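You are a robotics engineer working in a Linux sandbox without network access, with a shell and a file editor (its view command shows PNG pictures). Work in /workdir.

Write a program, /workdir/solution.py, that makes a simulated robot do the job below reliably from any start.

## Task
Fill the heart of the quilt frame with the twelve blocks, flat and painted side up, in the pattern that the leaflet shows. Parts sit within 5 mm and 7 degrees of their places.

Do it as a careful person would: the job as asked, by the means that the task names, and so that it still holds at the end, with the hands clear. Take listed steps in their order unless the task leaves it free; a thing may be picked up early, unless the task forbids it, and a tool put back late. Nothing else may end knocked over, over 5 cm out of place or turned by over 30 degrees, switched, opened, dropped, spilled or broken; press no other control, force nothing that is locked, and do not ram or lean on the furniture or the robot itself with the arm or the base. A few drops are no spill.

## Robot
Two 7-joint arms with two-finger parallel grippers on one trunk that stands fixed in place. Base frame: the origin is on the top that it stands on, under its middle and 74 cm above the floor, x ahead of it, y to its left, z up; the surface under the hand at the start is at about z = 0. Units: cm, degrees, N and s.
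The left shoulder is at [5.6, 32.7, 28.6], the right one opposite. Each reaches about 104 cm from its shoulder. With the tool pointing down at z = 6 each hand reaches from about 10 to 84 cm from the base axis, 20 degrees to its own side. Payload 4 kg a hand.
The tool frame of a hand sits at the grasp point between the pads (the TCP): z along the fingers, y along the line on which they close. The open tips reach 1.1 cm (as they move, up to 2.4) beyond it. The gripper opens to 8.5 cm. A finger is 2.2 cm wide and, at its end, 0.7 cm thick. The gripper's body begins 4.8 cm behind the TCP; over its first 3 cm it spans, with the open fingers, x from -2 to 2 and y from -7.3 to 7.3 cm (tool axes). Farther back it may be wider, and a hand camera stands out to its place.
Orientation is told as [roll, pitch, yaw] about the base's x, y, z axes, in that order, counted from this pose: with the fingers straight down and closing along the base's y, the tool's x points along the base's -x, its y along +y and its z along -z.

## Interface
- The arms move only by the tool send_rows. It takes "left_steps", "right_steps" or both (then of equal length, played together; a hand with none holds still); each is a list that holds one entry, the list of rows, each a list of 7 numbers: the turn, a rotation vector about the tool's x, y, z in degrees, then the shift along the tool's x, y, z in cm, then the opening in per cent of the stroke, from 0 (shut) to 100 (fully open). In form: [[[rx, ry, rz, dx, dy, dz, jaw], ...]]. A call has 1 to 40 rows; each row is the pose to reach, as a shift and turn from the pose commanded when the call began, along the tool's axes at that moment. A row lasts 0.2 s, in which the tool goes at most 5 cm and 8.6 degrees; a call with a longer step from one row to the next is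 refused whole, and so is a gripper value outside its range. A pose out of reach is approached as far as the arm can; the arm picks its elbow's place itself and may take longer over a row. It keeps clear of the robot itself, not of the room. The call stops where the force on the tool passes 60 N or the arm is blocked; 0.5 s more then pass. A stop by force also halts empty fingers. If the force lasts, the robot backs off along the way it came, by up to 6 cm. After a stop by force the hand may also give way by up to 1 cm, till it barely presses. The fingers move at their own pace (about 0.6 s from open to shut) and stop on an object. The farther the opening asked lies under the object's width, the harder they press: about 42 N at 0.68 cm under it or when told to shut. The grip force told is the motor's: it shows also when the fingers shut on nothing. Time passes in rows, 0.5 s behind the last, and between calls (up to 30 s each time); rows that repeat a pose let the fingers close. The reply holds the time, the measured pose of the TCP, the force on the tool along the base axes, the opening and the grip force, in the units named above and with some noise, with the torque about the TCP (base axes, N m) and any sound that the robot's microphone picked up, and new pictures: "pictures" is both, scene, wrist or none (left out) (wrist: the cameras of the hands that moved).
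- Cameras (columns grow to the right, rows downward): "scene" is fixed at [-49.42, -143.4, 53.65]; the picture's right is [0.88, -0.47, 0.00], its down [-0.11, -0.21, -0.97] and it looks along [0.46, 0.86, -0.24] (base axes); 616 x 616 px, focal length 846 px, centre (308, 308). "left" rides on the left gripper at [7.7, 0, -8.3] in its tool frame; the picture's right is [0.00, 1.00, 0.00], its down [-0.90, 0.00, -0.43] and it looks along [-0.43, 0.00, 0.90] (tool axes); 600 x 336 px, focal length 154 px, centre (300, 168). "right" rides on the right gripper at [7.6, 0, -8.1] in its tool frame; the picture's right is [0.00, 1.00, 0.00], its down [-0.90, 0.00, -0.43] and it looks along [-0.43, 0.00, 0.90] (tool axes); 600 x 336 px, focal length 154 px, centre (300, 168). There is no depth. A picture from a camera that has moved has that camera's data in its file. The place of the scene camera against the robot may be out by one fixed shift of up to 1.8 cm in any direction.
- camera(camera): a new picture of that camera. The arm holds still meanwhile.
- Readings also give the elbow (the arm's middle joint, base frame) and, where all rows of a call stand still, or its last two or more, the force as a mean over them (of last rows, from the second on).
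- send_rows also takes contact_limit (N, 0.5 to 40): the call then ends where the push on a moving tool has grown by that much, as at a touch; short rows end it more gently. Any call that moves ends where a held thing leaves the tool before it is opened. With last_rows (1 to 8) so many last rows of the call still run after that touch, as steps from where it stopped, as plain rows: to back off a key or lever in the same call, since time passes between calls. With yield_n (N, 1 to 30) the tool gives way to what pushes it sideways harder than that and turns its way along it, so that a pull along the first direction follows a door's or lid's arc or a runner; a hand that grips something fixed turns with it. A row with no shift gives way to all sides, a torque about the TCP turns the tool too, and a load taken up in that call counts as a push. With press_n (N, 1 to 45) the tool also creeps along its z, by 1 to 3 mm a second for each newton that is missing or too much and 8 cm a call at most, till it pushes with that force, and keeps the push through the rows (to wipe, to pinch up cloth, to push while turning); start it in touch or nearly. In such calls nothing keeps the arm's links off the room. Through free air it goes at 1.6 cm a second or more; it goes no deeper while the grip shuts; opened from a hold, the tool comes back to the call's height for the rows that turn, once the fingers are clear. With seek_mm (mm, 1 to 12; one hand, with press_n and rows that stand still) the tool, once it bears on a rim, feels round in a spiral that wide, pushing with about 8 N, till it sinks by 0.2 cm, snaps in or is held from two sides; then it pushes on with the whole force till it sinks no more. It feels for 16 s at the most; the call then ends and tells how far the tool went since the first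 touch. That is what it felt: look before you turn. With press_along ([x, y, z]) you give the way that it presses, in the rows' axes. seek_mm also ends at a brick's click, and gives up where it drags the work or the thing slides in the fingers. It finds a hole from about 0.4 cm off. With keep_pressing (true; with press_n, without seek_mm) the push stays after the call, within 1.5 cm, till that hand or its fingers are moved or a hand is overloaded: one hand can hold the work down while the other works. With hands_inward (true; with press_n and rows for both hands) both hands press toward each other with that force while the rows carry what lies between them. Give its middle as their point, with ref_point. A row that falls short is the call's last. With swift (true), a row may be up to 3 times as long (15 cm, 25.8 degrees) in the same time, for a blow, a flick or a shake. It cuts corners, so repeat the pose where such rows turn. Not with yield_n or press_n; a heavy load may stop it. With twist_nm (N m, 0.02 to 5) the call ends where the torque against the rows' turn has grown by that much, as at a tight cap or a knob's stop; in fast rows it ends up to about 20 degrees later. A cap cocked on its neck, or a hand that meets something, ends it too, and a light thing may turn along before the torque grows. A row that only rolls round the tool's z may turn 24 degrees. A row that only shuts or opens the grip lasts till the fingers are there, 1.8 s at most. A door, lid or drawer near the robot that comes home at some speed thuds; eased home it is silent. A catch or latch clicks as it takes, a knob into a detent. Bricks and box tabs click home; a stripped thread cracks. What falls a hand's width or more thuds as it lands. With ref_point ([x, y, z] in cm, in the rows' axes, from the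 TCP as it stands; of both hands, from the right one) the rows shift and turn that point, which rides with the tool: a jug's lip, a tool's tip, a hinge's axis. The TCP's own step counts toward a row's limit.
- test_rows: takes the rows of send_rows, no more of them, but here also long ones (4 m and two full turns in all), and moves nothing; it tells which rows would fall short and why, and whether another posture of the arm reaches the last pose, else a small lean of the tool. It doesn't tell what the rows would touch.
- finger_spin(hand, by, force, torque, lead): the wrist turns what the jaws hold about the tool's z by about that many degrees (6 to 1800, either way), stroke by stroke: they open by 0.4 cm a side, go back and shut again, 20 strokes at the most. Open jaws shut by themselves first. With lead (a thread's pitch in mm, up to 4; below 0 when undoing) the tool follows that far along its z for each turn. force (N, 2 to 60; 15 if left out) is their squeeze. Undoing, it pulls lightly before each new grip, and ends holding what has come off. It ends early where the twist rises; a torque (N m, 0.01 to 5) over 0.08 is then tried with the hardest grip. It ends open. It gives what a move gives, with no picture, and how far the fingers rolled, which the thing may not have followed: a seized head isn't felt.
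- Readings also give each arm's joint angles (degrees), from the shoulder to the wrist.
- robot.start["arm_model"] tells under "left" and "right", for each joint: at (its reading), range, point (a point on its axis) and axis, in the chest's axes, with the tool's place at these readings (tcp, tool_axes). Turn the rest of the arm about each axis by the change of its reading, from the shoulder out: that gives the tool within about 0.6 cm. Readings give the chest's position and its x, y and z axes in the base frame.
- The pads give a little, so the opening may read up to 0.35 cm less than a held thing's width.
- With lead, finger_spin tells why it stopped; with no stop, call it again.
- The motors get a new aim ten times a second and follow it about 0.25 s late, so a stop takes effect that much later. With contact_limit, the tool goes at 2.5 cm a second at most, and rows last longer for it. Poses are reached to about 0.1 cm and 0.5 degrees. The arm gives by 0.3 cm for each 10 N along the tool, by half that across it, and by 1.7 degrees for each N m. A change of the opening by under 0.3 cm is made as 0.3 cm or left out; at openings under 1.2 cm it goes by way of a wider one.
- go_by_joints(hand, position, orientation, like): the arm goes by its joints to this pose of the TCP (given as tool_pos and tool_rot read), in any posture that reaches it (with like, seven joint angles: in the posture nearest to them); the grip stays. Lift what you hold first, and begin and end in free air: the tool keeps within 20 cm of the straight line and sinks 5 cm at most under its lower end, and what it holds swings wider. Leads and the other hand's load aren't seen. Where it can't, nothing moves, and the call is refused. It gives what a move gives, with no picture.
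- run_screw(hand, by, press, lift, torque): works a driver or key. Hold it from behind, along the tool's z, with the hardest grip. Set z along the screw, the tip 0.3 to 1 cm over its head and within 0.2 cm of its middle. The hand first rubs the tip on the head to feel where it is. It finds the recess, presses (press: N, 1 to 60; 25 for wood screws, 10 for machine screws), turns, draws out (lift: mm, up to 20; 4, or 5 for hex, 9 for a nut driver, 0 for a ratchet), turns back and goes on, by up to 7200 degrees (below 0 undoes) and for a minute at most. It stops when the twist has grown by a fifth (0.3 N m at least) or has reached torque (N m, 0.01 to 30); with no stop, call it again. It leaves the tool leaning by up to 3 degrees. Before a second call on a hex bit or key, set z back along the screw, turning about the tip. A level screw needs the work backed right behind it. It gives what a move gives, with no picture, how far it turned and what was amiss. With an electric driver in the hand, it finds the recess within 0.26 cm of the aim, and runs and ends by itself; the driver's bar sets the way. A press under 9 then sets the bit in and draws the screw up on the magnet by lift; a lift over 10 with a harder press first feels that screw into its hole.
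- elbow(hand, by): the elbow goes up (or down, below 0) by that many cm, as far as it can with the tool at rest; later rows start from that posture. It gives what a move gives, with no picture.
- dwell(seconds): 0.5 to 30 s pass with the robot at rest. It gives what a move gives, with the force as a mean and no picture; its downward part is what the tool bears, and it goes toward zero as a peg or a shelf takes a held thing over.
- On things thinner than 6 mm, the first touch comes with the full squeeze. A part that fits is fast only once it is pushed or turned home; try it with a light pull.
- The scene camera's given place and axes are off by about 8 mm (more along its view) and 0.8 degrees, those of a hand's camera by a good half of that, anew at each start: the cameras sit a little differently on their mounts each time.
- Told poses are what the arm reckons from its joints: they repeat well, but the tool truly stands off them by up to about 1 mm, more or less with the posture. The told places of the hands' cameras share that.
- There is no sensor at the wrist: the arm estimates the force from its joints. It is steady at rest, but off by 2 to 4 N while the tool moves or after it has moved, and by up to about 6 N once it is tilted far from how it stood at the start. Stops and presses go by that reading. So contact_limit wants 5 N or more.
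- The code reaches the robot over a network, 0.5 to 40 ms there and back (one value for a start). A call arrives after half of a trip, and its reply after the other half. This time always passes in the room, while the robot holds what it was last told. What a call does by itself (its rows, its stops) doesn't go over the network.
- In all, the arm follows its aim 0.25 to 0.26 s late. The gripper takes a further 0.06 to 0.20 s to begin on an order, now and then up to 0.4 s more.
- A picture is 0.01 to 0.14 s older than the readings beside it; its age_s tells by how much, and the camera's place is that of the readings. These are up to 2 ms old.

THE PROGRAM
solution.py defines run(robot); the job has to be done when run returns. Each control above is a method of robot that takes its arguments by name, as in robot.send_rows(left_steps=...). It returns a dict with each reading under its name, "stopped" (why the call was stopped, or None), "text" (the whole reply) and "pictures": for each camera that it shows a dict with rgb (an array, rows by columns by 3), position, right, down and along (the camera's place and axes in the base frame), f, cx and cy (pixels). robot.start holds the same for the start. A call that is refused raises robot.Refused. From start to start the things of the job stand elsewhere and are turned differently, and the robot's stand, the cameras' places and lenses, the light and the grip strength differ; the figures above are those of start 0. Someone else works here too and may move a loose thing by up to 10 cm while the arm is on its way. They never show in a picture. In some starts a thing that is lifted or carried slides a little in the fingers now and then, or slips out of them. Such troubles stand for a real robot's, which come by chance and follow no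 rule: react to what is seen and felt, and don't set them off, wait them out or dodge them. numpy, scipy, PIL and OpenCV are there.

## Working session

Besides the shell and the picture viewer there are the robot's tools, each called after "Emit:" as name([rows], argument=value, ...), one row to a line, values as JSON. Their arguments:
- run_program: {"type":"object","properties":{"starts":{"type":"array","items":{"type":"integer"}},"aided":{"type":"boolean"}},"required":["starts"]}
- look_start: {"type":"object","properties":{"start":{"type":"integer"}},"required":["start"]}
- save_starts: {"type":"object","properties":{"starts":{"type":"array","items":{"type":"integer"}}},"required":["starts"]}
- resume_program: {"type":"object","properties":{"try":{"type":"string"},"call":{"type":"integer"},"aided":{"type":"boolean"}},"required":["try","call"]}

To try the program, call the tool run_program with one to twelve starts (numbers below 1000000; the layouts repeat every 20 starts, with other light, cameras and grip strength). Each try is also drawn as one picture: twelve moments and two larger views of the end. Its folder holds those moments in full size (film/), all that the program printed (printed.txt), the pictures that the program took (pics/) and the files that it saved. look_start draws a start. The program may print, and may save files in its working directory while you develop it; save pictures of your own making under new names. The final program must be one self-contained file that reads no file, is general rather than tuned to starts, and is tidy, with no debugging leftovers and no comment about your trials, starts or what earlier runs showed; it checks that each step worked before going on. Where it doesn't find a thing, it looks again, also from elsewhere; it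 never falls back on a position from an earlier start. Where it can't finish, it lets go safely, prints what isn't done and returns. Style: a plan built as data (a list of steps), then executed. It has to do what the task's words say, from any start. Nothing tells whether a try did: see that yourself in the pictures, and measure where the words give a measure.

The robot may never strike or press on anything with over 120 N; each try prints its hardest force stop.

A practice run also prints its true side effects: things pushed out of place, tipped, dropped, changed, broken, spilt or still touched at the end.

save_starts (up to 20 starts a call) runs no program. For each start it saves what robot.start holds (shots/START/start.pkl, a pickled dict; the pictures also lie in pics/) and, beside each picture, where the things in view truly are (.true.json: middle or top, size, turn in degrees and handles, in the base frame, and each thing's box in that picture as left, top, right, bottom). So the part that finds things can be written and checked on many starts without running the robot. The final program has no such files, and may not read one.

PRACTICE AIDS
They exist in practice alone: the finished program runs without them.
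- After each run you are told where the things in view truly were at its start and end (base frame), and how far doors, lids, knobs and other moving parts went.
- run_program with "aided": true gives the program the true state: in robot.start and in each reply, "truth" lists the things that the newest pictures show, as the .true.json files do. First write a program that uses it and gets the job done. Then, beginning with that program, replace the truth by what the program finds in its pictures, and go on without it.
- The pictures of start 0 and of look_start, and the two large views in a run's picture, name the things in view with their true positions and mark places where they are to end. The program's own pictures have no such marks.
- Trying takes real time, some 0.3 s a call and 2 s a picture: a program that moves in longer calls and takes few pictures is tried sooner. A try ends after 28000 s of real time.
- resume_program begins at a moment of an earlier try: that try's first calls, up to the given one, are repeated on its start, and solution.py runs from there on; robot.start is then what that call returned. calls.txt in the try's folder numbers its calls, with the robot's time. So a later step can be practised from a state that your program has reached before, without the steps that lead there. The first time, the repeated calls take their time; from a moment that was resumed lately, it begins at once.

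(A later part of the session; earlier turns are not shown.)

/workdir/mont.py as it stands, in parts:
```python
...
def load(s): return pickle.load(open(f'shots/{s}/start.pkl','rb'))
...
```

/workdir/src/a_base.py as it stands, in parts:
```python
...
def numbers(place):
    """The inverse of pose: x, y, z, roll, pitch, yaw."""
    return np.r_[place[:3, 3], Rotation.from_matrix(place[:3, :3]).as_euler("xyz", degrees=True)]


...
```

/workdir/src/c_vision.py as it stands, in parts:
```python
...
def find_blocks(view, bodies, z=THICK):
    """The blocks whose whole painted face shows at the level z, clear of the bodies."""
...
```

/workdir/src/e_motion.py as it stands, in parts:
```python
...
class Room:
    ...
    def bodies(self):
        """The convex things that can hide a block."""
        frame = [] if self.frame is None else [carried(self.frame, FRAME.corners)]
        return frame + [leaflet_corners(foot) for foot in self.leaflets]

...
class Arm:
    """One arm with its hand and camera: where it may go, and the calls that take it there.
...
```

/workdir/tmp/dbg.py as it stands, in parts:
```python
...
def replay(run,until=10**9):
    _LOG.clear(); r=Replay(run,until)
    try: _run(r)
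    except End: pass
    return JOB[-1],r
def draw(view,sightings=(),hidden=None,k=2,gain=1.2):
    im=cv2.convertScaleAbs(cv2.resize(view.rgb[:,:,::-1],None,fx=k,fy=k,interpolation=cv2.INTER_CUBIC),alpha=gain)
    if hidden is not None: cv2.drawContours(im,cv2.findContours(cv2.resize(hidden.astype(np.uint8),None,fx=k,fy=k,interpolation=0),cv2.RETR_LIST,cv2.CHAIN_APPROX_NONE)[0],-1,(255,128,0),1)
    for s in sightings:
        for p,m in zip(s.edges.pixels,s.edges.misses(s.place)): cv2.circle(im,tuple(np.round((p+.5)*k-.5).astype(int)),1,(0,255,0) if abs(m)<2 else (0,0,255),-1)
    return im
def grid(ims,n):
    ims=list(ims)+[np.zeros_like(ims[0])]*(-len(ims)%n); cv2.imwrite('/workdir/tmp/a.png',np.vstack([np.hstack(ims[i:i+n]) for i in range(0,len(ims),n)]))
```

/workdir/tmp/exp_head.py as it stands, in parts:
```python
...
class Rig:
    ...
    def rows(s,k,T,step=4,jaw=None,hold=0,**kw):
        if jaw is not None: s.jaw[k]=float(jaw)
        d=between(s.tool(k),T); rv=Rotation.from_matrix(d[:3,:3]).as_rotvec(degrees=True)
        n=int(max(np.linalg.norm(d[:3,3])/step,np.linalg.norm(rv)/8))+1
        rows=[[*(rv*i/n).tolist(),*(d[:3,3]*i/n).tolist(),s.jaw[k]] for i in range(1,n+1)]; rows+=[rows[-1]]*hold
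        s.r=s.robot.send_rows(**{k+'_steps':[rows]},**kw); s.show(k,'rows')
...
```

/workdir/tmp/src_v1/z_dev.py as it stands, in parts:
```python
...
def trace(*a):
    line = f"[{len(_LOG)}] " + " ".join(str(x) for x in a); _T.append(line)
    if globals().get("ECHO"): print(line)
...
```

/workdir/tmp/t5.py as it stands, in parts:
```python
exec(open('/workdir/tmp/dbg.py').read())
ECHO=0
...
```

View /workdir/runs/013_start3/film.png

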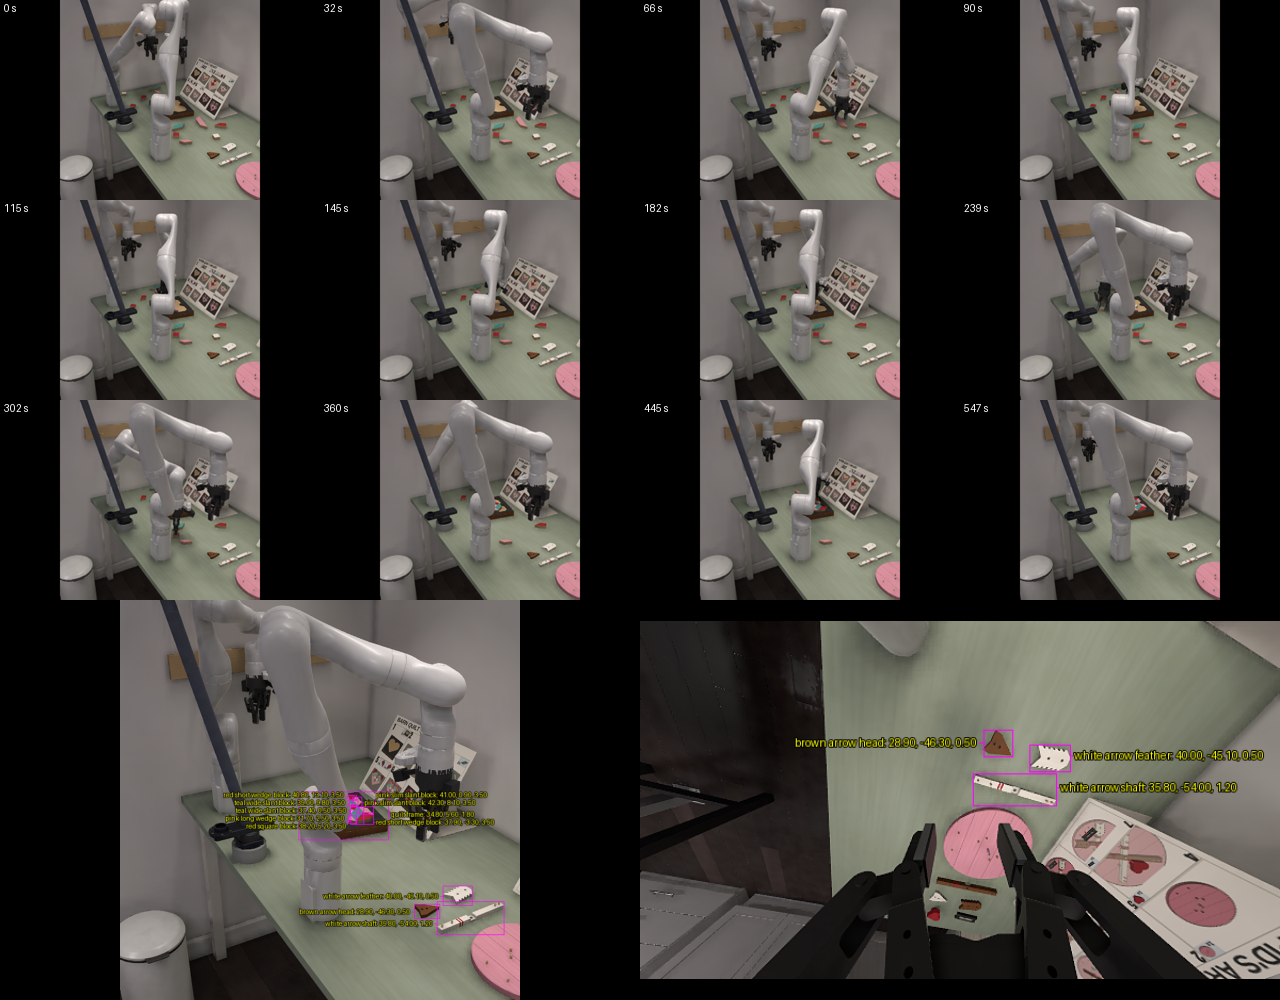

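```bash
cd /workdir && grep -v "   laid\|frame \[\|POSTURE\|load \[" runs/013_start9/trace.txt | awk -F'[][]' '$2>=130 && $2<=165' | cut -c1-220; echo; grep -v "   laid\|frame \[\|POSTURE\|load \[" runs/013_start11/trace.txt | awk -F'[][]' '$2>=58 && $2<=92' | cut -c1-220; echo;  grep -v "   laid\|frame \[\|POSTURE\|load \[" runs/013_start9/trace.txt | awk -F'[][]' '$2>=270 && $2<=300' | cut -c1-220; cat > tmp/calls.py <<'E'
import pickle,sys,numpy as np
np.set_printoptions(precision=2,suppress=True,linewidth=220)
run,start,a,b=map(int,sys.argv[1:5])
st,log=pickle.load(open(f'/workdir/runs/{run:03d}_start{start}/log.pkl','rb'))
for i in range(a,min(b,len(log))):
    n,kw,rep=log[i]
    if isinstance(rep,str): print(i,n,'REFUSED',rep[:100]); continue
    side=kw.get('hand') or kw.get('camera') or ('left' if 'left_steps' in kw else 'right')
    if n=='camera': print(i,n,side); continue
    extra=''
    if n=='send_rows': rows=kw[side+'_steps'][0]; extra=f"{len(rows)} rows jaw {rows[-1][6]*0.0852:.2f} lim {kw.get('contact_limit')}"
    print(i,n,side,rep['time'],rep[side+'_tool_pos'],rep[side+'_tool_rot'],'F',rep[side+'_wrist_force'],'w',rep[side+'_gripper_width'],rep[side+'_gripper_force'],extra,(rep['stopped'] or '')[:70])
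E
python3 tmp/calls.py 13 9 136 146; python3 tmp/calls.py 13 11 62 72
```

```text
[131] press -0.02 False
[134] fetch red square right lean 10 cost 79 [ 64.  58.  -0.  52. -11.  69.  87.] [ 40.  41.   0.  90. -13.  51. 105.]
[139] block red square [ 29.7   28.67 -31.92] off [-0.07  0.05  0.64] agree 1.00 36 doubt [0.01 0.01 0.6 ]
[142] gripped 2.24 [-0.05  0.04 -0.02  0.09 -0.3   0.08]
[144] TROUBLE the fingers shut to 2.24 cm on the red square block
[149]    refined [ 37.38  34.92   1.79   0.    -0.   123.75] [ 37.42  34.95   1.67   1.24   1.54 123.69] [1. 1.] [0.01 0.02 0.04 0.79 0.97 0.52]
[149] stray red square [29.7  28.67] None
[149] fetch red square left lean 0 cost 75 [-145.  -33. -121.  127.  -43.   43.   20.] [-127.  -37. -155.  101.  -20.   46.   24.]
[154] block red square [ 37.47  34.84 123.43] off [-0.11 -0.03 -0.31] agree 1.00 34 doubt [0.01 0.02 0.6 ]
[157] gripped 3.33 [ 0.01 -0.04 -0.    0.1   0.    0.03]
[165] insert middle red square bite 0.51 height 0.59 miss [ 0.03  0.01 -0.01 -0.13 -0.11 -0.12] None

[59] fetch red square left lean 0 cost 72 [-106.  -47. -160.   79.  -17.   58.  136.] [-120.  -33. -153.  111.  -22.   42.  114.]
[65] block red square [ 28.76 -17.95 173.31] off [ 0.13 -0.02 -0.55] agree 0.97 35 doubt [0.02 0.01 0.66]
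[68] gripped 2.24 [-0.02 -0.03 -0.02  0.1   0.   -0.19]
[70] TROUBLE the fingers shut to 2.24 cm on the red square block
[75]    refined [ 23.59 -15.63   1.8   -0.     0.    86.37] [ 23.65 -15.68   2.    -1.78   3.05  86.41] [1. 1.] [0.02 0.03 0.13 1.63 1.92 0.53]
[77]    refined [ 23.56 -15.64   1.79  -0.     0.    86.19] [ 23.63 -15.66   1.95  -1.81   3.03  86.44] [1. 1. 1.] [0.01 0.02 0.09 1.14 1.54 0.45]
[77] stray red square [ 28.76 -17.95] None
[77] fetch red square left lean 0 cost 55 [ -99.  -42. -158.   88.  -18.   53.  -49.] [-120.  -33. -153.  111.  -22.   42.  -66.]
[79] block red square [ 23.57 -15.64  86.01] off [ 0.   -0.01 -0.18] agree 1.00 34 doubt [0.01 0.02 0.66]
[82] gripped 3.33 [-0.03 -0.03  0.01 -0.   -0.2   0.11]
[89] insert middle red square bite 0.51 height 0.59 miss [-0.01 -0.02 -0.03  0.14 -0.15 -0.14] None

[270] press -0.04 False
[273] fetch pink slim slant left lean 10 cost 127 [-156.  -56. -124.   79.  -37.   69.  -87.] [-127.  -45. -159.   83.   -8.   61. -125.]
[280] block pink slim slant [ 58.65  38.86 119.74] off [ 0.17 -0.05 -0.11] agree 0.93 40 doubt [0.03 0.01 0.34]
[283] gripped 2.32 [ 0.02 -0.04 -0.03  0.03  0.1  -0.16]
[284] TROUBLE the left arm finds no free way
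[287] set down pink slim slant [ 41.56  30.83   1.83  -0.1   -0.2  179.98]
[290] fetch pink slim slant left lean 0 cost 64 [-142.  -36. -126.  120.  -41.   46.   42.] [-129.  -41. -158.   91.  -19.   51.   66.]
[292] block pink slim slant [  41.62   30.73 -179.94] off [-0.06  0.11  0.07] agree 0.95 40 doubt [0.02 0.01 0.31]
[295] gripped 2.32 [-0.03 -0.    0.03  0.    0.    0.06]
136 go_by_joints right 278.2 [50.82, -18.96, 31.11] [1.4, -13.6, -49.7] F [-1.8, -2.0, -1.0] w 4.65 0.0  
137 go_by_joints right 281.4 [29.79, 28.59, 9.47] [0.0, 9.8, -32.6] F [-0.8, -3.5, -0.1] w 4.65 0.1  
138 camera right
139 send_rows right 282.8 [29.99, 28.46, 5.25] [-0.1, 9.7, -32.0] F [-3.4, -1.8, -0.3] w 4.65 0.1 3 rows jaw 4.67 lim None 
140 send_rows right 284.3 [29.72, 28.71, 3.79] [-0.1, 9.7, -32.0] F [-2.9, -1.5, 1.5] w 4.65 0.0 5 rows jaw 4.67 lim 8 
141 send_rows right 286.0 [29.75, 28.68, 3.77] [-0.1, 9.7, -32.0] F [-2.8, -1.3, 1.1] w 2.24 0.1 4 rows jaw 2.27 lim None 
142 send_rows right 287.8 [29.75, 28.68, 3.77] [-0.1, 9.7, -32.0] F [-2.8, -1.3, 1.2] w 4.65 0.0 4 rows jaw 4.67 lim None 
143 send_rows right 289.6 [29.93, 28.51, 5.5] [-0.1, 9.7, -32.0] F [-1.6, -1.4, 0.4] w 4.65 0.1 3 rows jaw 4.67 lim None 
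144 send_rows right 290.9 [29.94, 28.55, 8.25] [0.0, 9.7, -32.0] F [-1.0, -2.3, -1.1] w 4.65 0.0 2 rows jaw 4.67 lim None 
145 go_by_joints right 292.5 [33.99, 24.4, 14.98] [-0.2, 0.0, -44.9] F [-2.0, -1.5, -0.2] w 4.65 0.1  
62 go_by_joints left 140.5 [41.96, 19.83, 27.58] [1.0, -22.5, 55.4] F [-0.4, 1.1, -0.6] w 4.64 0.1  
63 go_by_joints left 143.9 [28.92, -17.93, 9.23] [0.1, 0.1, -6.0] F [-0.3, 1.1, 0.7] w 4.64 0.1  
64 camera left
65 send_rows left 145.2 [28.76, -17.95, 5.09] [-0.1, 0.0, -6.5] F [-0.1, 0.7, 1.8] w 4.64 0.0 3 rows jaw 4.67 lim None 
66 send_rows left 146.9 [28.77, -17.98, 3.62] [-0.1, 0.0, -6.5] F [0.5, 0.5, 1.5] w 4.64 0.0 6 rows jaw 4.67 lim 8 
67 send_rows left 148.4 [28.78, -17.99, 3.62] [-0.1, 0.0, -6.5] F [0.4, 0.6, 1.4] w 2.24 0.1 4 rows jaw 2.27 lim None 
68 send_rows left 149.9 [28.78, -17.99, 3.62] [-0.1, 0.0, -6.5] F [0.3, 0.6, 1.4] w 4.72 0.0 4 rows jaw 4.67 lim None 
69 send_rows left 151.2 [28.77, -17.94, 5.44] [-0.1, 0.0, -6.5] F [0.1, 0.9, 1.1] w 4.72 0.0 4 rows jaw 4.67 lim None 
70 send_rows left 152.7 [28.75, -17.97, 8.04] [-0.1, 0.0, -6.5] F [-0.3, 0.4, 0.2] w 4.72 0.1 2 rows jaw 4.67 lim None 
71 go_by_joints left 155.8 [32.99, -13.72, 15.0] [-0.2, 0.2, 45.0] F [-0.8, 1.2, 0.1] w 4.72 0.1  
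```

Emit:
run_program(starts=[21,22,24,25,26,27,28,30])

```text
start 21: the program ran to its end; ended at 621 s after 329 calls; force stops 0; side effects: none; picture: runs/014_start21/film.png
truly, at the start (base frame, cm): quilt frame middle [39.6, 3.0, 1.8], turned 92.0 degrees; pink long wedge block middle [36.7, -14.7, 0.9], turned 17.0 degrees; pink long wedge block middle [43.5, 25.8, 0.9], turned 6.0 degrees; teal wide slant block middle [34.3, 35.7, 0.9], turned 3.0 degrees; teal wide slant block middle [18.0, -36.6, 0.9], turned -10.0 degrees; red short wedge block middle [36.9, -31.5, 0.9], turned -86.0 degrees; red short wedge block middle [25.3, 25.8, 0.9], turned -157.0 degrees; pink slim slant block middle [23.7, -15.8, 0.9], turned 84.0 degrees; pink slim slant block middle [51.0, 35.2, 0.9], turned 166.0 degrees; white square block middle [30.0, -23.9, 0.9], turned -135.0 degrees; white square block middle [58.5, 38.9, 0.9], turned -79.0 degrees; red square block middle [42.8, -23.4, 0.9], turned -157.0 degrees; leaflet middle [62.9, 3.6, 13.3], turned -91.0 degrees
truly, at the end (base frame, cm): quilt frame middle [39.6, 3.0, 1.8], turned 92.0 degrees; pink long wedge block middle [42.3, -0.4, 3.5], turned 47.0 degrees; pink long wedge block middle [41.9, 6.8, 3.5], turned 137.0 degrees; teal wide slant block middle [36.4, -1.9, 3.5], turned 137.0 degrees; teal wide slant block middle [36.0, 7.5, 3.5], turned -133.0 degrees; red short wedge block middle [35.1, -5.3, 3.5], turned 137.0 degrees; red short wedge block middle [34.6, 11.2, 3.5], turned 47.0 degrees; pink slim slant block middle [32.7, -0.8, 3.5], turned -89.0 degrees; pink slim slant block middle [32.3, 6.3, 3.5], turned 93.0 degrees; red square block middle [36.2, 2.9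, 3.5], turned 47.0 degrees; white square block middle [38.5, 5.4, 3.5], turned -133.0 degrees; white square block middle [38.7, 0.6, 3.5], turned -133.0 degrees; red square block middle [40.9, 3.1, 3.5], turned -133.0 degrees; brown arrow head middle [28.9, -46.3, 0.5], turned -15.0 degrees; white arrow shaft middle [35.8, -54.0, 1.2], turned 0.0 degrees; white arrow feather middle [40.0, -45.1, 0.5], turned 8.0 degrees
All twelve blocks lie in the heart.
cpu 30

start 22: the program ran to its end; ended at 701 s after 357 calls; force stops 0; side effects: none; picture: runs/014_start22/film.png
truly, at the start (base frame, cm): quilt frame middle [24.6, 2.3, 1.8], turned 79.0 degrees; pink long wedge block middle [41.9, -24.7, 0.9], turned 90.0 degrees; pink long wedge block middle [41.8, 24.1, 0.9], turned 144.0 degrees; teal wide slant block middle [45.9, 42.1, 0.9], turned -112.0 degrees; teal wide slant block middle [16.0, -36.9, 0.9], turned 92.0 degrees; red short wedge block middle [32.8, -34.3, 0.9], turned 171.0 degrees; red short wedge block middle [25.6, 25.4, 0.9], turned 76.0 degrees; pink slim slant block middle [31.7, -18.7, 0.9], turned 24.0 degrees; pink slim slant block middle [56.4, 34.6, 0.9], turned 22.0 degrees; red square block middle [17.1, 35.1, 0.9], turned 112.0 degrees; white square block middle [49.3, -18.5, 0.9], turned 29.0 degrees; white square block middle [25.0, 35.4, 0.9], turned -98.0 degrees; red square block middle [33.0, -27.4, 0.9], turned -65.0 degrees; leaflet middle [61.6, 7.9, 13.3], turned -89.0 degrees
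truly, at the end (base frame, cm): quilt frame middle [24.6, 2.3, 1.8], turned 79.0 degrees; pink long wedge block middle [27.8, 5.3, 3.5], turned 124.0 degrees; pink long wedge block middle [26.4, -1.7, 3.5], turned 34.0 degrees; teal wide slant block middle [20.4, -1.6, 3.5], turned -56.0 degrees; teal wide slant block middle [22.2, 7.7, 3.5], turned -146.0 degrees; red short wedge block middle [18.6, -5.0, 3.5], turned 124.0 degrees; red short wedge block middle [21.5, 11.3, 3.5], turned 35.0 degrees; pink slim slant block middle [17.0, -0.1, 3.5], turned 79.0 degrees; pink slim slant block middle [18.5, 7.0, 3.5], turned -102.0 degrees; red square block middle [21.2, 3.1, 3.5], turned -56.0 degrees; white square block middle [24.0, 4.9, 3.5], turned 125.0 degrees; white square block middle [23.1, 0.3, 3.5], turned -56.0 degrees; red square block middle [25.9, 2.1, 3.5], turned 34.0 degrees; brown arrow head middle [28.9, -46.3, 0.5], turned -15.0 degrees; white arrow shaft middle [35.8, -54.0, 1.2], turned 0.0 degrees; white arrow feather middle [40.0, -45.1, 0.5], turned 8.0 degrees
All twelve blocks lie in the heart.
cpu 49

start 24: the program ran to its end; ended at 635 s after 382 calls; force stops 0; side effects: none; picture: runs/014_start24/film.png
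truly, at the start (base frame, cm): quilt frame middle [39.0, 7.2, 1.8], turned -90.0 degrees; pink long wedge block middle [34.3, -31.1, 0.9], turned 104.0 degrees; pink long wedge block middle [39.2, 25.1, 0.9], turned 3.0 degrees; teal wide slant block middle [51.7, 34.1, 0.9], turned 175.0 degrees; teal wide slant block middle [15.5, -4.8, 0.9], turned -157.0 degrees; red short wedge block middle [19.6, -25.3, 0.9], turned -24.0 degrees; red short wedge block middle [46.8, 44.2, 0.9], turned 91.0 degrees; pink slim slant block middle [56.1, -21.8, 0.9], turned 119.0 degrees; pink slim slant block middle [25.2, 34.5, 0.9], turned 78.0 degrees; red square block middle [15.2, 24.9, 0.9], turned 42.0 degrees; white square block middle [32.8, -12.0, 0.9], turned -36.0 degrees; white square block middle [36.8, 41.2, 0.9], turned 141.0 degrees; red square block middle [50.9, -32.3, 0.9], turned 113.0 degrees; leaflet middle [63.2, 5.5, 13.3], turned -90.0 degrees
truly, at the end (base frame, cm): quilt frame middle [39.0, 7.2, 1.8], turned -90.0 degrees; pink long wedge block middle [36.6, 10.9, 3.5], turned -135.0 degrees; pink long wedge block middle [36.6, 3.5, 3.5], turned -45.0 degrees; teal wide slant block middle [51.7, 34.1, 0.9], turned 175.0 degrees; teal wide slant block middle [15.5, -4.8, 0.9], turned -157.0 degrees; red short wedge block middle [19.6, -25.3, 0.9], turned -24.0 degrees; red short wedge block middle [46.8, 44.2, 0.9], turned 91.0 degrees; pink slim slant block middle [56.1, -21.8, 0.9], turned 119.0 degrees; pink slim slant block middle [25.2, 34.5, 0.9], turned 78.0 degrees; red square block middle [37.8, 7.4, 3.5], turned 45.0 degrees; white square block middle [39.9, 4.8, 3.5], turned 135.0 degrees; white square block middle [22.3, 4.4, 0.9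], turned 45.0 degrees; red square block middle [43.1, 7.9, 3.5], turned 100.0 degrees; brown arrow head middle [28.9, -46.3, 0.5], turned -15.0 degrees; white arrow shaft middle [35.8, -54.0, 1.2], turned 0.0 degrees; white arrow feather middle [40.0, -45.1, 0.5], turned 8.0 degrees
Could not lay the left white square block: the left white square block meets something on its way in.
Not done: lay the left white square block; lay the middle red square block; lay the right teal wide slant block; lay the left teal wide slant block; lay the right red short wedge block; lay the left red short wedge block; lay the right pink slim slant block; lay the left pink slim slant block; check the pattern.
cpu 36

start 25: the program ran to its end; ended at 528 s after 301 calls; force stops 0; side effects: none; picture: runs/014_start25/film.png
truly, at the start (base frame, cm): quilt frame middle [27.5, 30.5, 1.8], turned -92.0 degrees; pink long wedge block middle [36.8, 8.2, 0.9], turned -85.0 degrees; pink long wedge block middle [32.5, 48.6, 0.9], turned -174.0 degrees; teal wide slant block middle [34.2, 61.4, 0.9], turned 96.0 degrees; teal wide slant block middle [21.7, 8.8, 0.9], turned -176.0 degrees; red short wedge block middle [37.9, -7.5, 0.9], turned 12.0 degrees; red short wedge block middle [4.7, 65.4, 0.9], turned -124.0 degrees; pink slim slant block middle [24.7, -3.7, 0.9], turned -106.0 degrees; pink slim slant block middle [42.6, 58.2, 0.9], turned -158.0 degrees; red square block middle [17.5, 54.8, 0.9], turned -97.0 degrees; white square block middle [42.7, 0.2, 0.9], turned -81.0 degrees; white square block middle [24.0, 63.9, 0.9], turned -146.0 degrees; red square block middle [25.8, -14.4, 0.9], turned -101.0 degrees; leaflet middle [56.6, 28.7,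 13.3], turned -93.0 degrees; white arrow feather middle [35.0, -20.1, 0.5], turned 8.0 degrees; brown arrow head middle [23.9, -21.3, 0.5], turned -15.0 degrees
truly, at the end (base frame, cm): quilt frame middle [27.5, 30.5, 1.8], turned -92.0 degrees; pink long wedge block middle [25.0, 27.0, 3.5], turned -47.0 degrees; pink long wedge block middle [25.2, 34.1, 3.5], turned -137.0 degrees; teal wide slant block middle [31.1, 35.2, 3.5], turned 133.0 degrees; teal wide slant block middle [30.8, 25.7, 3.5], turned -137.0 degrees; red short wedge block middle [32.5, 38.6, 3.5], turned -47.0 degrees; red short wedge block middle [31.9, 22.0, 3.5], turned -136.0 degrees; pink slim slant block middle [34.7, 33.8, 3.5], turned -93.0 degrees; pink slim slant block middle [34.6, 26.8, 3.5], turned 90.0 degrees; red square block middle [31.0, 30.4, 3.5], turned -137.0 degrees; white square block middle [28.6, 28.1, 3.5], turned -47.0 degrees; white square block middle [28.7, 32.9, 3.5], turned -47.0 degrees; red square block middle [26.3, 30.6, 3.5], turned 43.0 degrees; round sign middle [30.8, -46.5, 2.1], turned -90.0 degrees; brown arrow shaft middle [30.8, -64.0, 1.2], turned 0.0 degrees; leaflet middle [56.6, 28.7, 13.3], turned -93.0 degrees
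All twelve blocks lie in the heart.
cpu 25

start 26: the program ran to its end; ended at 609 s after 327 calls; force stops 0; side effects: none; picture: runs/014_start26/film.png
truly, at the start (base frame, cm): quilt frame middle [33.3, 10.3, 1.8], turned -86.0 degrees; pink long wedge block middle [34.0, -16.4, 0.9], turned 161.0 degrees; pink long wedge block middle [43.7, 28.5, 0.9], turned -11.0 degrees; teal wide slant block middle [48.5, 38.3, 0.9], turned -75.0 degrees; teal wide slant block middle [52.0, -23.5, 0.9], turned -118.0 degrees; red short wedge block middle [32.6, -33.2, 0.9], turned 98.0 degrees; red short wedge block middle [21.4, 28.4, 0.9], turned -91.0 degrees; pink slim slant block middle [39.4, -31.0, 0.9], turned -109.0 degrees; pink slim slant block middle [25.6, 42.6, 0.9], turned 68.0 degrees; red square block middle [33.0, 32.5, 0.9], turned -166.0 degrees; white square block middle [20.3, -15.7, 0.9], turned 179.0 degrees; white square block middle [37.4, 41.6, 0.9], turned 167.0 degrees; red square block middle [44.3, -13.4, 0.9], turned -175.0 degrees; leaflet middle [63.2, 5.5, 13.3], turned -90.0 degrees
truly, at the end (base frame, cm): quilt frame middle [33.3, 10.3, 1.8], turned -86.0 degrees; pink long wedge block middle [30.6, 13.7, 3.5], turned -131.0 degrees; pink long wedge block middle [31.1, 6.5, 3.5], turned -41.0 degrees; teal wide slant block middle [36.5, 15.2, 3.5], turned -41.0 degrees; teal wide slant block middle [37.1, 5.9, 3.5], turned 50.0 degrees; red short wedge block middle [37.4, 18.9, 3.5], turned -41.0 degrees; red short wedge block middle [38.6, 2.4, 3.5], turned -131.0 degrees; pink slim slant block middle [40.1, 14.4, 3.5], turned -86.0 degrees; pink slim slant block middle [40.7, 7.2, 3.5], turned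 -84.0 degrees; red square block middle [36.7, 10.5, 3.5], turned 139.0 degrees; white square block middle [34.6, 8.0, 3.5], turned -130.0 degrees; white square block middle [34.2, 12.7, 3.5], turned 139.0 degrees; red square block middle [32.1, 10.2, 3.5], turned -130.0 degrees; brown arrow head middle [28.9, -46.3, 0.5], turned -15.0 degrees; white arrow shaft middle [35.8, -54.0, 1.2], turned 0.0 degrees; white arrow feather middle [40.0, -45.1, 0.5], turned 8.0 degrees
All twelve blocks lie in the heart.
cpu 28

start 27: the program ran to its end; ended at 761 s after 394 calls; force stops 0; side effects: none; picture: runs/014_start27/film.png
truly, at the start (base frame, cm): quilt frame middle [16.0, 55.8, 1.8], turned -177.0 degrees; pink long wedge block middle [53.8, 11.9, 0.9], turned -100.0 degrees; pink long wedge block middle [43.1, 56.8, 0.9], turned 173.0 degrees; teal wide slant block middle [59.8, 79.3, 0.9], turned 5.0 degrees; teal wide slant block middle [41.0, 12.7, 0.9], turned 71.0 degrees; red short wedge block middle [31.0, 3.4, 0.9], turned -87.0 degrees; red short wedge block middle [44.9, 41.4, 0.9], turned 88.0 degrees; pink slim slant block middle [24.8, 24.6, 0.9], turned -11.0 degrees; pink slim slant block middle [16.7, 73.5, 0.9], turned 50.0 degrees; red square block middle [34.5, 67.0, 0.9], turned 7.0 degrees; white square block middle [32.3, 22.7, 0.9], turned -85.0 degrees; white square block middle [31.8, 75.0, 0.9], turned -5.0 degrees; red square block middle [38.6, 29.9, 0.9], turned 104.0 degrees; leaflet middle [62.7, 44.9, 13.3], turned -90.0 degrees; white arrow feather middle [40.0, -5.1, 0.5], turned 8.0 degrees; brown arrow head middle [28.9, -6.3, 0.5], turned -15.0 degrees
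truly, at the end (base frame, cm): quilt frame middle [16.0, 55.8, 1.8], turned -177.0 degrees; pink long wedge block middle [19.6, 58.4, 3.5], turned 138.0 degrees; pink long wedge block middle [12.3, 58.1, 3.5], turned -132.0 degrees; teal wide slant block middle [20.8, 52.6, 3.5], turned -132.0 degrees; teal wide slant block middle [11.4, 52.1, 3.5], turned 139.0 degrees; red short wedge block middle [24.5, 51.7, 3.5], turned -132.0 degrees; red short wedge block middle [7.9, 50.5, 3.5], turned 138.0 degrees; pink slim slant block middle [20.2, 49.0, 3.5], turned 2.0 degrees; pink slim slant block middle [12.9, 48.6, 3.5], turned -177.0 degrees; red square block middle [15.9, 57.0, 3.5], turned 48.0 degrees; white square block middle [18.4, 54.8, 3.5], turned -42.0 degrees; white square block middle [13.7, 54.6, 3.5], turned 138.0 degrees; red square block middle [16.2, 52.4, 3.5], turned -132.0 degrees; leaflet middle [62.7, 44.9, 13.3], turned -90.0 degrees; brown arrow shaft middle [35.8, -49.0, 1.2], turned 0.0 degrees; leaflet middle [63.2, -31.5, 13.3], turned -90.0 degrees
All twelve blocks lie in the heart.
cpu 51

start 28: the program ran to its end; ended at 663 s after 342 calls; force stops 0; side effects: none; picture: runs/014_start28/film.png
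truly, at the start (base frame, cm): quilt frame middle [30.7, 14.2, 1.8], turned -98.0 degrees; pink long wedge block middle [34.5, -21.6, 0.9], turned -90.0 degrees; pink long wedge block middle [41.7, 31.6, 0.9], turned 179.0 degrees; teal wide slant block middle [48.7, 51.6, 0.9], turned 142.0 degrees; teal wide slant block middle [26.5, -6.1, 0.9], turned -55.0 degrees; red short wedge block middle [44.6, -18.1, 0.9], turned -153.0 degrees; red short wedge block middle [32.9, 42.3, 0.9], turned 160.0 degrees; pink slim slant block middle [24.0, -26.4, 0.9], turned -13.0 degrees; pink slim slant block middle [17.6, 32.9, 0.9], turned 74.0 degrees; red square block middle [54.8, 34.6, 0.9], turned 161.0 degrees; white square block middle [38.9, -10.9, 0.9], turned 48.0 degrees; white square block middle [43.5, 42.2, 0.9], turned 139.0 degrees; red square block middle [10.0, -15.3, 0.9], turned -37.0 degrees; leaflet middle [61.2, 7.7, 13.3], turned -92.0 degrees
truly, at the end (base frame, cm): quilt frame middle [30.7, 14.2, 1.8], turned -98.0 degrees; pink long wedge block middle [28.8, 18.2, 3.5], turned -143.0 degrees; pink long wedge block middle [27.7, 11.0, 3.5], turned -53.0 degrees; teal wide slant block middle [34.8, 18.3, 3.5], turned 127.0 degrees; teal wide slant block middle [33.5, 9.0, 3.5], turned 37.0 degrees; red short wedge block middle [36.5, 21.6, 3.5], turned -53.0 degrees; red short wedge block middle [34.2, 5.3, 3.5], turned -143.0 degrees; pink slim slant block middle [38.2, 16.7, 3.5], turned 82.0 degrees; pink slim slant block middle [37.3, 9.6, 3.5], turned -98.0 degrees; red square block middle [29.4, 14.4, 3.5], turned 126.0 degrees; white square block middle [31.5, 11.6, 3.5], turned 37.0 degrees; white square block middle [32.2, 16.3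, 3.5], turned 37.0 degrees; red square block middle [34.2, 13.6, 3.5], turned 37.0 degrees; white arrow shaft middle [35.8, -44.0, 1.2], turned 0.0 degrees; brown arrow head middle [28.9, -36.3, 0.5], turned -15.0 degrees; round sign middle [35.8, -61.5, 2.1], turned -90.0 degrees
All twelve blocks lie in the heart.
cpu 81

start 30: the program ran to its end; ended at 144 s after 47 calls; force stops 0; side effects: none; picture: runs/014_start30/film.png
truly, at the start (base frame, cm): quilt frame middle [20.5, 9.7, 1.8], turned -87.0 degrees; pink long wedge block middle [36.3, -32.4, 0.9], turned 166.0 degrees; pink long wedge block middle [1.9, 49.9, 0.9], turned -16.0 degrees; teal wide slant block middle [36.1, 46.6, 0.9], turned -117.0 degrees; teal wide slant block middle [12.7, -7.3, 0.9], turned 170.0 degrees; red short wedge block middle [29.3, -17.5, 0.9], turned 106.0 degrees; red short wedge block middle [1.6, 22.7, 0.9], turned -21.0 degrees; pink slim slant block middle [14.3, -15.8, 0.9], turned 120.0 degrees; pink slim slant block middle [27.0, 43.1, 0.9], turned -11.0 degrees; red square block middle [21.2, 26.6, 0.9], turned -86.0 degrees; white square block middle [7.2, -21.8, 0.9], turned 121.0 degrees; white square block middle [29.8, 35.3, 0.9], turned 160.0 degrees; red square block middle [46.1, -20.2, 0.9], turned 38.0 degrees; leaflet middle [44.3, 6.5, 13.3], turned -90.0 degrees
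truly, at the end (base frame, cm): quilt frame middle [20.5, 9.7, 1.8], turned -87.0 degrees; pink long wedge block middle [18.3, 6.0, 3.5], turned -42.0 degrees; pink long wedge block middle [1.9, 49.9, 0.9], turned -16.0 degrees; teal wide slant block middle [36.1, 46.6, 0.9], turned -117.0 degrees; teal wide slant block middle [12.7, -7.3, 0.9], turned 170.0 degrees; red short wedge block middle [1.6, 22.7, 0.9], turned -21.0 degrees; pink slim slant block middle [14.3, -15.8, 0.9], turned 120.0 degrees; pink slim slant block middle [27.0, 43.1, 0.9], turned -11.0 degrees; red square block middle [21.2, 26.6, 0.9], turned -86.0 degrees; white square block middle [7.2, -21.8, 0.9], turned 121.0 degrees; white square block middle [29.8, 35.3, 0.9], turned 160.0 degrees; red square block middle [46.1, -20.2, 0.9], turned 38.0 degrees; white arrow shaft middle [25.8, -49.0, 1.2], turned 0.0 degrees; brown arrow head middle [18.9, -41.3, 0.5], turned -15.0 degrees; white arrow feather middle [30.0, -40.1, 0.5], turned 8.0 degrees; round sign middle [25.8, -66.5, 2.1], turned -90.0 degrees
Could not lay the left pink long wedge block: no hand gets at the block.
Not done: lay the left pink long wedge block; lay the middle red square block; lay the right white square block; lay the left white square block; lay the middle red square block; lay the right teal wide slant block; lay the left teal wide slant block; lay the right red short wedge block; lay the left red short wedge block; lay the right pink slim slant block; lay the left pink slim slant block; check the pattern.
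cpu 33
```

```bash
cd /workdir; cat > tmp/ev.sh <<'E'
#!/bin/bash
for d in /workdir/runs/$(printf %03d $1)_start*; do echo "== $(basename $d)"; grep -E "SLIP|TROUBLE|DISTRUST|stray|STOPPED|REFUSED|search|slide|TEXT|INJECT|TRUTH|retrieve|rough" $d/trace.txt | cut -c1-${2:-150}; done
E
chmod +x tmp/ev.sh; tmp/ev.sh 14 130 | awk '/start24/{c=0} {c++; if (c<200) print}' | grep -v "STOPPED send_rows stopped in row" | head -90
```

```text
== 014_start21
[282] TROUBLE the frame is not where it was
[300] TROUBLE the frame is not where it was
== 014_start22
[111] STOPPED go_by_joints stopped (left hand): the held thing left the tool; the commanded pose is now the measured one
[111] SLIPPED the white square block has left the fingers [27.67 31.31]
[115] stray white square [27.67 31.31] None
[188] STOPPED go_by_joints stopped (right hand): the held thing left the tool; the commanded pose is now the measured one
[188] SLIPPED the teal wide slant block has left the fingers [ 44.  -20.8]
[194]    rough [ 43.55 -20.65   1.59  -2.06  -1.04 -79.08] borne 20.3 denied 0.0 sunk 0.29 3498 [20.08 20.05 20.03 20.03 20.   20.
[194] stray teal wide slant [ 44.  -20.8] None
[201] SLIPPED the teal wide slant block has left the fingers [ 43.45 -20.62]
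[205] stray teal wide slant [ 43.45 -20.62] None
[300] slide left [56.25 34.34  1.82] [-4.24  4.24  0.  ] lean 0
== 014_start24
[67] STOPPED go_by_joints stopped (right hand): the held thing left the tool; the commanded pose is now the measured one
[67] SLIPPED the red square block has left the fingers [39.01  5.54]
[73] stray red square [39.01  5.54] None
[114] TROUBLE the right white square block meets something on its way in
[125] SLIPPED the white square block has left the fingers [ 41.37 -11.98]
[129] stray white square [ 41.37 -11.98] None
[149] TROUBLE the right white square block meets something on its way in
[204] TROUBLE the left white square block meets something on its way in
[228] TROUBLE the left white square block meets something on its way in
[252] TROUBLE the left white square block meets something on its way in
[276] TROUBLE the left white square block meets something on its way in
[300] TROUBLE the left white square block meets something on its way in
[324] TROUBLE the left white square block meets something on its way in
[350] TROUBLE the left white square block meets something on its way in
[374] TROUBLE the left white square block meets something on its way in
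== 014_start25
[85] DISTRUST middle red square
[91]    rough [  26.77   30.54    4.39    1.7     1.78 -134.83] borne 10.3 denied 0.1 sunk 0.15 2108 [10.13 10.13 10.12 10.12 10.1
[91] stray red square [26.88 30.56] [  26.91   30.6     4.44   -1.12    1.15 -136.  ]
[92] slide right [26.91 30.63  4.44] [-0.45 -0.07  0.  ] lean 0
== 014_start26
[242] slide left [25.52 42.6   1.81] [ 0. -6.  0.] lean 25
[254] slide left [25.71 41.9   1.81] [ 0. -6.  0.] lean 25
== 014_start27
[70] TROUBLE the fingers shut to 2.27 cm on the red square block
[77]    rough [ 32.98  58.12   2.02  -6.87  -8.2  -39.2 ] borne 10.1 denied 0.0 sunk 0.14 1872 [10.08 10.08 10.08 10.07 10.07 10.0
[77] stray red square [34.57 66.87] None
[296] TROUBLE the left pink slim slant block meets something on its way in
[308]    rough [36.37 23.21  1.74  2.32 -0.5  44.71] borne 10.1 denied 0.0 sunk 0.10 1554 [10.14 10.14 10.13 10.12 10.11 10.1  10.
[308] stray pink slim slant [36.37 23.2 ] [36.36 23.2   2.31  3.09 -0.57 45.07]
[308] retrieve left width 2.2800000000000002 lean 3 to [45.6 14.   4.4  0.   0.   0. ] cost 32
[324]    rough [  45.69   14.      1.78   -2.11    0.13 -179.16] borne 10.1 denied 0.0 sunk 0.05 1553 [10.13 10.13 10.13 10.12 10.
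[324] stray pink slim slant [45.6  14.04] [  45.69   13.95    2.27   -0.35    0.11 -179.93]
[324] retrieve left width 2.2800000000000002 lean 0 to [ 32.8  12.4   4.4   0.    0.  180. ] cost 36
[340]    rough [ 32.88  12.36   1.72  -2.45   1.16 179.98] borne 10.1 denied 0.0 sunk 0.15 1537 [10.13 10.13 10.1  10.1  10.1  10.
[340] stray pink slim slant [32.77 12.33] None
[350] TROUBLE the frame is not where it was
[366] TROUBLE the frame is not where it was
== 014_start28
[23] STOPPED go_by_joints stopped (left hand): the held thing left the tool; the commanded pose is now the measured one
[23] SLIPPED the pink long wedge block has left the fingers [31.2  14.47]
[29]    rough [31.25 14.16  4.67 -3.08 -4.42  2.54] borne 31.7 denied 0.0 sunk 0.18 7898 [31.66 31.65 31.64 31.64 31.62 31.61 31.5
[29] stray pink long wedge [31.2  14.47] [31.21 14.18  4.71 -3.26 -2.79  2.03]
[29] retrieve left width 3.2741125496954284 lean 13 to [ 20.8 -15.6   4.4   0.    0.    0. ] cost 38
[35] SLIPPED the pink long wedge block has left the fingers [31.21 14.2 ]
[41]    rough [31.27 13.99  4.7  -1.29 -4.04  6.68] borne 31.7 denied 0.0 sunk 0.16 7872 [31.66 31.66 31.65 31.62 31.58 31.55 31.5
[41] stray pink long wedge [31.21 14.2 ] [31.39 14.03  4.79 -4.9  -1.9   6.2 ]
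[41] retrieve left width 3.2741125496954284 lean 14 to [ 20.8 -15.6   4.4   0.    0.    0. ] cost 42
[272] slide right [17.38 32.97  1.81] [6. 0. 0.] lean 25
== 014_start30
[40] search pink long wedge [-6.8 46. ]
[45] TROUBLE no hand gets at the block
[45] TROUBLE no hand gets at the block
[45] TROUBLE no hand gets at the block
[45] TROUBLE no hand gets at the block
[45] TROUBLE no hand gets at the block
[45] TROUBLE no hand gets at the block
[45] TROUBLE no hand gets at the block
[45] TROUBLE no hand gets at the block
```

```bash
cd /workdir && cat > tmp/tr.sh <<'E'
#!/bin/bash
# tr.sh RUN START FROM TO [exclude-regex]
grep -Ev "${5:-POSTURE}" /workdir/runs/$(printf %03d $1)_start$2/trace.txt | awk -F'[][]' -v a=$3 -v b=$4 '$2>=a && $2<=b' | sed 's/  */ /g' | cut -c1-${W:-190}
E
chmod +x tmp/tr.sh; tmp/tr.sh 14 24 58 116; python3 tmp/calls.py 14 24 60 74
```

```text
[58] frame [-0.01 0. -0.02 0.04 0.09 0.01] doubt [0. 0. 0.02] agree 0.99 314
[58] laid right pink long wedge [-0. 0.17] yaw 0.4 change [-0.06 0.01 0.59] agree 0.97 31 doubt 0.026
[58] laid left pink long wedge [-0.05 0.12] yaw -0.2 change [-0.05 0.07 -0.51] agree 0.99 90 doubt 0.014
[58] fetch red square right lean 0 cost 60 [ 18. 35. 25. 104. -21. 45. 131.] [51. 40. -0. 90. 0. 49. 83.]
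[62] block red square [ 50.82 -32.34 22.54] off [ 0.07 -0.05 -0.34] agree 1.00 35 doubt [0.01 0.01 0.57]
[65] gripped 3.31 [ 0.04 -0. 0.02 0. 0.1 -0.06]
[67] STOPPED go_by_joints stopped (right hand): the held thing left the tool; the commanded pose is now the measured one
[67] SLIPPED the red square block has left the fingers [39.01 5.54]
[69] frame [-0.17 -0.07 -0.02 0. 0. -0.2 ] doubt [0.01 0.01 0.03] agree 1.00 272
[71] frame [ 0.05 -0.04 -0.02 -0. 0.02 -0.03] doubt [0.01 0. 0.03] agree 1.00 252
[73] frame [-0.03 -0. 0.01 0.03 -0.04 0.01] doubt [0. 0. 0.03] agree 1.00 287
[73] stray red square [39.01 5.54] None
[73] fetch red square right lean 10 cost 104 [ 77. 45. -0. 81. -11. 49. -118.] [ 46. 40. -0. 91. -13. 49. -82.]
[76] block red square [ 15.11 24.94 -48.04] off [-0.04 0.02 0.2 ] agree 1.00 35 doubt [0.02 0.01 0.6 ]
[79] gripped 3.31 [ 0.02 -0.01 -0.02 0.21 0.1 0.06]
[82] frame [-0.03 -0.01 0.02 0.01 -0.05 -0.02] doubt [0. 0. 0.02] agree 1.00 380
[82] load [ 0.13 -0. -0.05 -0. -0.77 -0.16] doubt [0.04 0.04 0.33] agree 1.00 26 rms 0.21
[82] load [ 0.16 -0. -0.02 -0. -1.25 -0.17] doubt [0.27 0.28 1.78] agree 1.00 26 rms 0.05
[82] laid right pink long wedge [0.07 0.19] yaw 0.1 change [ 0.07 0.02 -0.27] agree 1.00 86 doubt 0.011
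[86] insert middle red square bite 0.50 height 0.58 miss [ 0.02 0. -0.04 0.22 0.08 -0.03] None
[91] press -0.11 False
[94] frame [ 0.02 -0.01 0.01 0.01 -0.03 0.01] doubt [0. 0. 0.02] agree 1.00 388
[94] laid right pink long wedge [0.09 0.16] yaw 0.4 change [ 0.02 -0.03 0.29] agree 1.00 98 doubt 0.010
[94] laid left pink long wedge [-0.03 0.03] yaw 0.0 change [ 0.02 -0.08 0.18] agree 0.96 57 doubt 0.025
[94] laid middle red square [-0.17 0.01] yaw -0.8 change [-0.18 -0.01 -0.78] agree 1.00 40 doubt 0.016
[94] fetch white square right lean 0 cost 45 [ 38. 24. -0. 124. 0. 32. -74.] [ 48. 40. -0. 91. 0. 49. -93.]
[97] block white square [ 32.7 -11.95 -126.65] off [-0.02 -0.01 -0.37] agree 1.00 35 doubt [0.01 0.01 0.58]
[100] gripped 3.31 [-0.02 0.03 -0.06 0.2 0. -0.05]
[103] frame [ 0.02 -0.01 -0.03 -0.04 0. -0.02] doubt [0. 0. 0.02] agree 1.00 289
[103] load [-0.24 -0. -0.02 0.01 0.23 0.52] doubt [0.03 0.04 0.37] agree 1.00 26 rms 0.30
[103] load [ 0.55 0. -0.06 -0. 24.82 0.17] doubt [0.23 0.29 0.86] agree 1.00 24 rms 0.27
[103] laid right pink long wedge [0.12 0.15] yaw 0.5 change [ 0.03 -0. 0.03] agree 1.00 42 doubt 0.018
[103] laid left pink long wedge [-0.03 -0.02] yaw -0.2 change [ 0.01 -0.05 -0.26] agree 1.00 27 doubt 0.068
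[105] STOPPED send_rows stopped in row 5 (right hand): the force on the tool changed by as much as was asked; the commanded pose now lies on the row's line, as far along as the tool go
[105] insert right white square bite 0.53 height 0.61 miss [-0.25 -0.43 1.19 -0.02 0.26 -0.01] stopped in row 5 (right hand): the force on the tool changed by as much as was asked; the comma
[107] frame [-0.01 0.01 -0. -0.01 0. 0.01] doubt [0. 0. 0.02] agree 1.00 286
[107] load [ 0.01 0. -0.01 0. 0.07 0.28] doubt [0.03 0.04 0.37] agree 1.00 26 rms 0.23
[107] load [ 0. 0. -0. 0.01 0.15 0.27] doubt [0.2 0.28 2.2 ] agree 1.00 26 rms 0.23
[107] laid right pink long wedge [0.12 0.16] yaw 0.4 change [ 0. 0.01 -0.05] agree 1.00 42 doubt 0.017
[107] laid left pink long wedge [-0.03 0.03] yaw -0.5 change [-0. -0. -0.53] agree 1.00 28 doubt 0.150
[109] STOPPED send_rows stopped in row 5 (right hand): the force on the tool changed by as much as was asked; the commanded pose now lies on the row's line, as far along as the tool go
[109] insert right white square bite 0.53 height 0.61 miss [-0.42 -0.62 1.16 0.1 -0.19 0.25] stopped in row 5 (right hand): the force on the tool changed by as much as was asked; the command
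[111] frame [ 0.01 0.01 -0. -0.03 -0.02 0.02] doubt [0. 0. 0.02] agree 1.00 288
[111] load [-0. 0. -0. 0.01 0.03 -0.14] doubt [0.03 0.04 0.37] agree 1.00 26 rms 0.21
[111] load [ 0.14 -0. -0.03 0.02 4.37 -0.36] doubt [0.21 0.29 1.88] agree 0.92 25 rms 0.83
[111] laid right pink long wedge [0.12 0.16] yaw 0.4 change [-0.01 -0. -0.01] agree 1.00 43 doubt 0.018
[111] laid left pink long wedge [-0.05 0.02] yaw 0.6 change [-0.02 -0.02 0.57] agree 1.00 27 doubt 0.150
[113] STOPPED send_rows stopped in row 5 (right hand): the force on the tool changed by as much as was asked; the commanded pose now lies on the row's line, as far along as the tool go
[113] insert right white square bite 0.53 height 0.61 miss [-0.01 -0.06 1.07 0.18 -0.16 -0.4 ] stopped in row 5 (right hand): the force on the tool changed by as much as was asked; the comma
[114] TROUBLE the right white square block meets something on its way in
[116] set down white square [ 41.62 -12.02 1.83 -0.08 0.03 134.86]
60 go_by_joints right 133.2 [50.78, -32.34, 9.31] [0.1, 0.1, -67.0] F [0.1, 0.7, 2.4] w 4.73 0.1  
61 camera right
62 send_rows right 134.5 [50.85, -32.34, 5.12] [0.0, 0.1, -67.4] F [0.8, 0.2, 1.5] w 4.73 0.0 3 rows jaw 4.67 lim None 
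63 send_rows right 136.0 [50.82, -32.31, 3.58] [0.0, 0.1, -67.4] F [0.7, 1.5, 1.3] w 4.73 0.1 5 rows jaw 4.67 lim 8 
64 send_rows right 137.7 [50.81, -32.31, 3.58] [0.0, 0.1, -67.4] F [0.7, 1.5, 1.5] w 3.31 37.8 4 rows jaw 2.27 lim None 
65 send_rows right 139.1 [50.81, -32.36, 9.35] [0.0, 0.1, -67.4] F [1.7, 0.2, 0.4] w 3.31 38.0 4 rows jaw 2.27 lim None 
66 go_by_joints right 142.2 [39.01, 5.55, 9.2] [-0.3, -0.1, -45.9] F [1.1, 0.4, 0.7] w 2.33 0.0  stopped (right hand): the held thing left the tool; the commanded pose
67 go_by_joints right 143.9 [43.22, 1.27, 15.07] [0.0, -0.1, -45.1] F [-0.6, 0.8, 0.9] w 2.33 0.1  
68 camera right
69 go_by_joints right 150.2 [34.75, 1.32, 15.96] [0.0, 0.1, -135.0] F [0.2, -0.3, 1.1] w 2.33 0.1  
70 camera right
71 go_by_joints right 156.5 [34.76, 9.79, 14.01] [0.1, 0.1, 134.9] F [0.4, 0.6, 1.7] w 2.33 0.1  
72 camera right
73 send_rows right 159.0 [34.76, 9.79, 14.03] [0.1, 0.0, 135.0] F [0.3, 0.5, 1.7] w 4.73 0.0 4 rows jaw 4.67 lim None 
```

```bash
cd /workdir && export OMP_NUM_THREADS=1 OPENBLAS_NUM_THREADS=1 && cat > tmp/q.py <<'E'
exec(open('/workdir/tmp/dbg.py').read())
V=[]; _l=Arm.look
def look(s): v=_l(s); V.append((len(_LOG),v)); return v
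Arm.look=look
job,r=replay((14,24),73)
for b in job.survey.loose: print(b.kind.name,numbers(b.place)[[0,1,5]],round(b.grain,2))
grid([draw(v,find_blocks(v,job.room.bodies()),k=1.5) for i,v in V[-3:]],2)
E
python3 tmp/q.py
```

```text
pink slim slant [25.08 34.52 77.88] 0.15
red short wedge [46.78 42.52 90.99] 0.09
white square [ 36.75  41.01 141.  ] 0.13
pink slim slant [ 55.93 -21.74 119.55] 0.09
red short wedge [ 20.99 -25.89 -23.88] 0.16
red square [ 15.13  24.9  -48.24] 0.14
teal wide slant [  15.37   -4.74 -157.15] 0.16
teal wide slant [ 51.64  34.2  174.97] 0.17
white square [  32.69  -11.97 -126.28] 0.09
```

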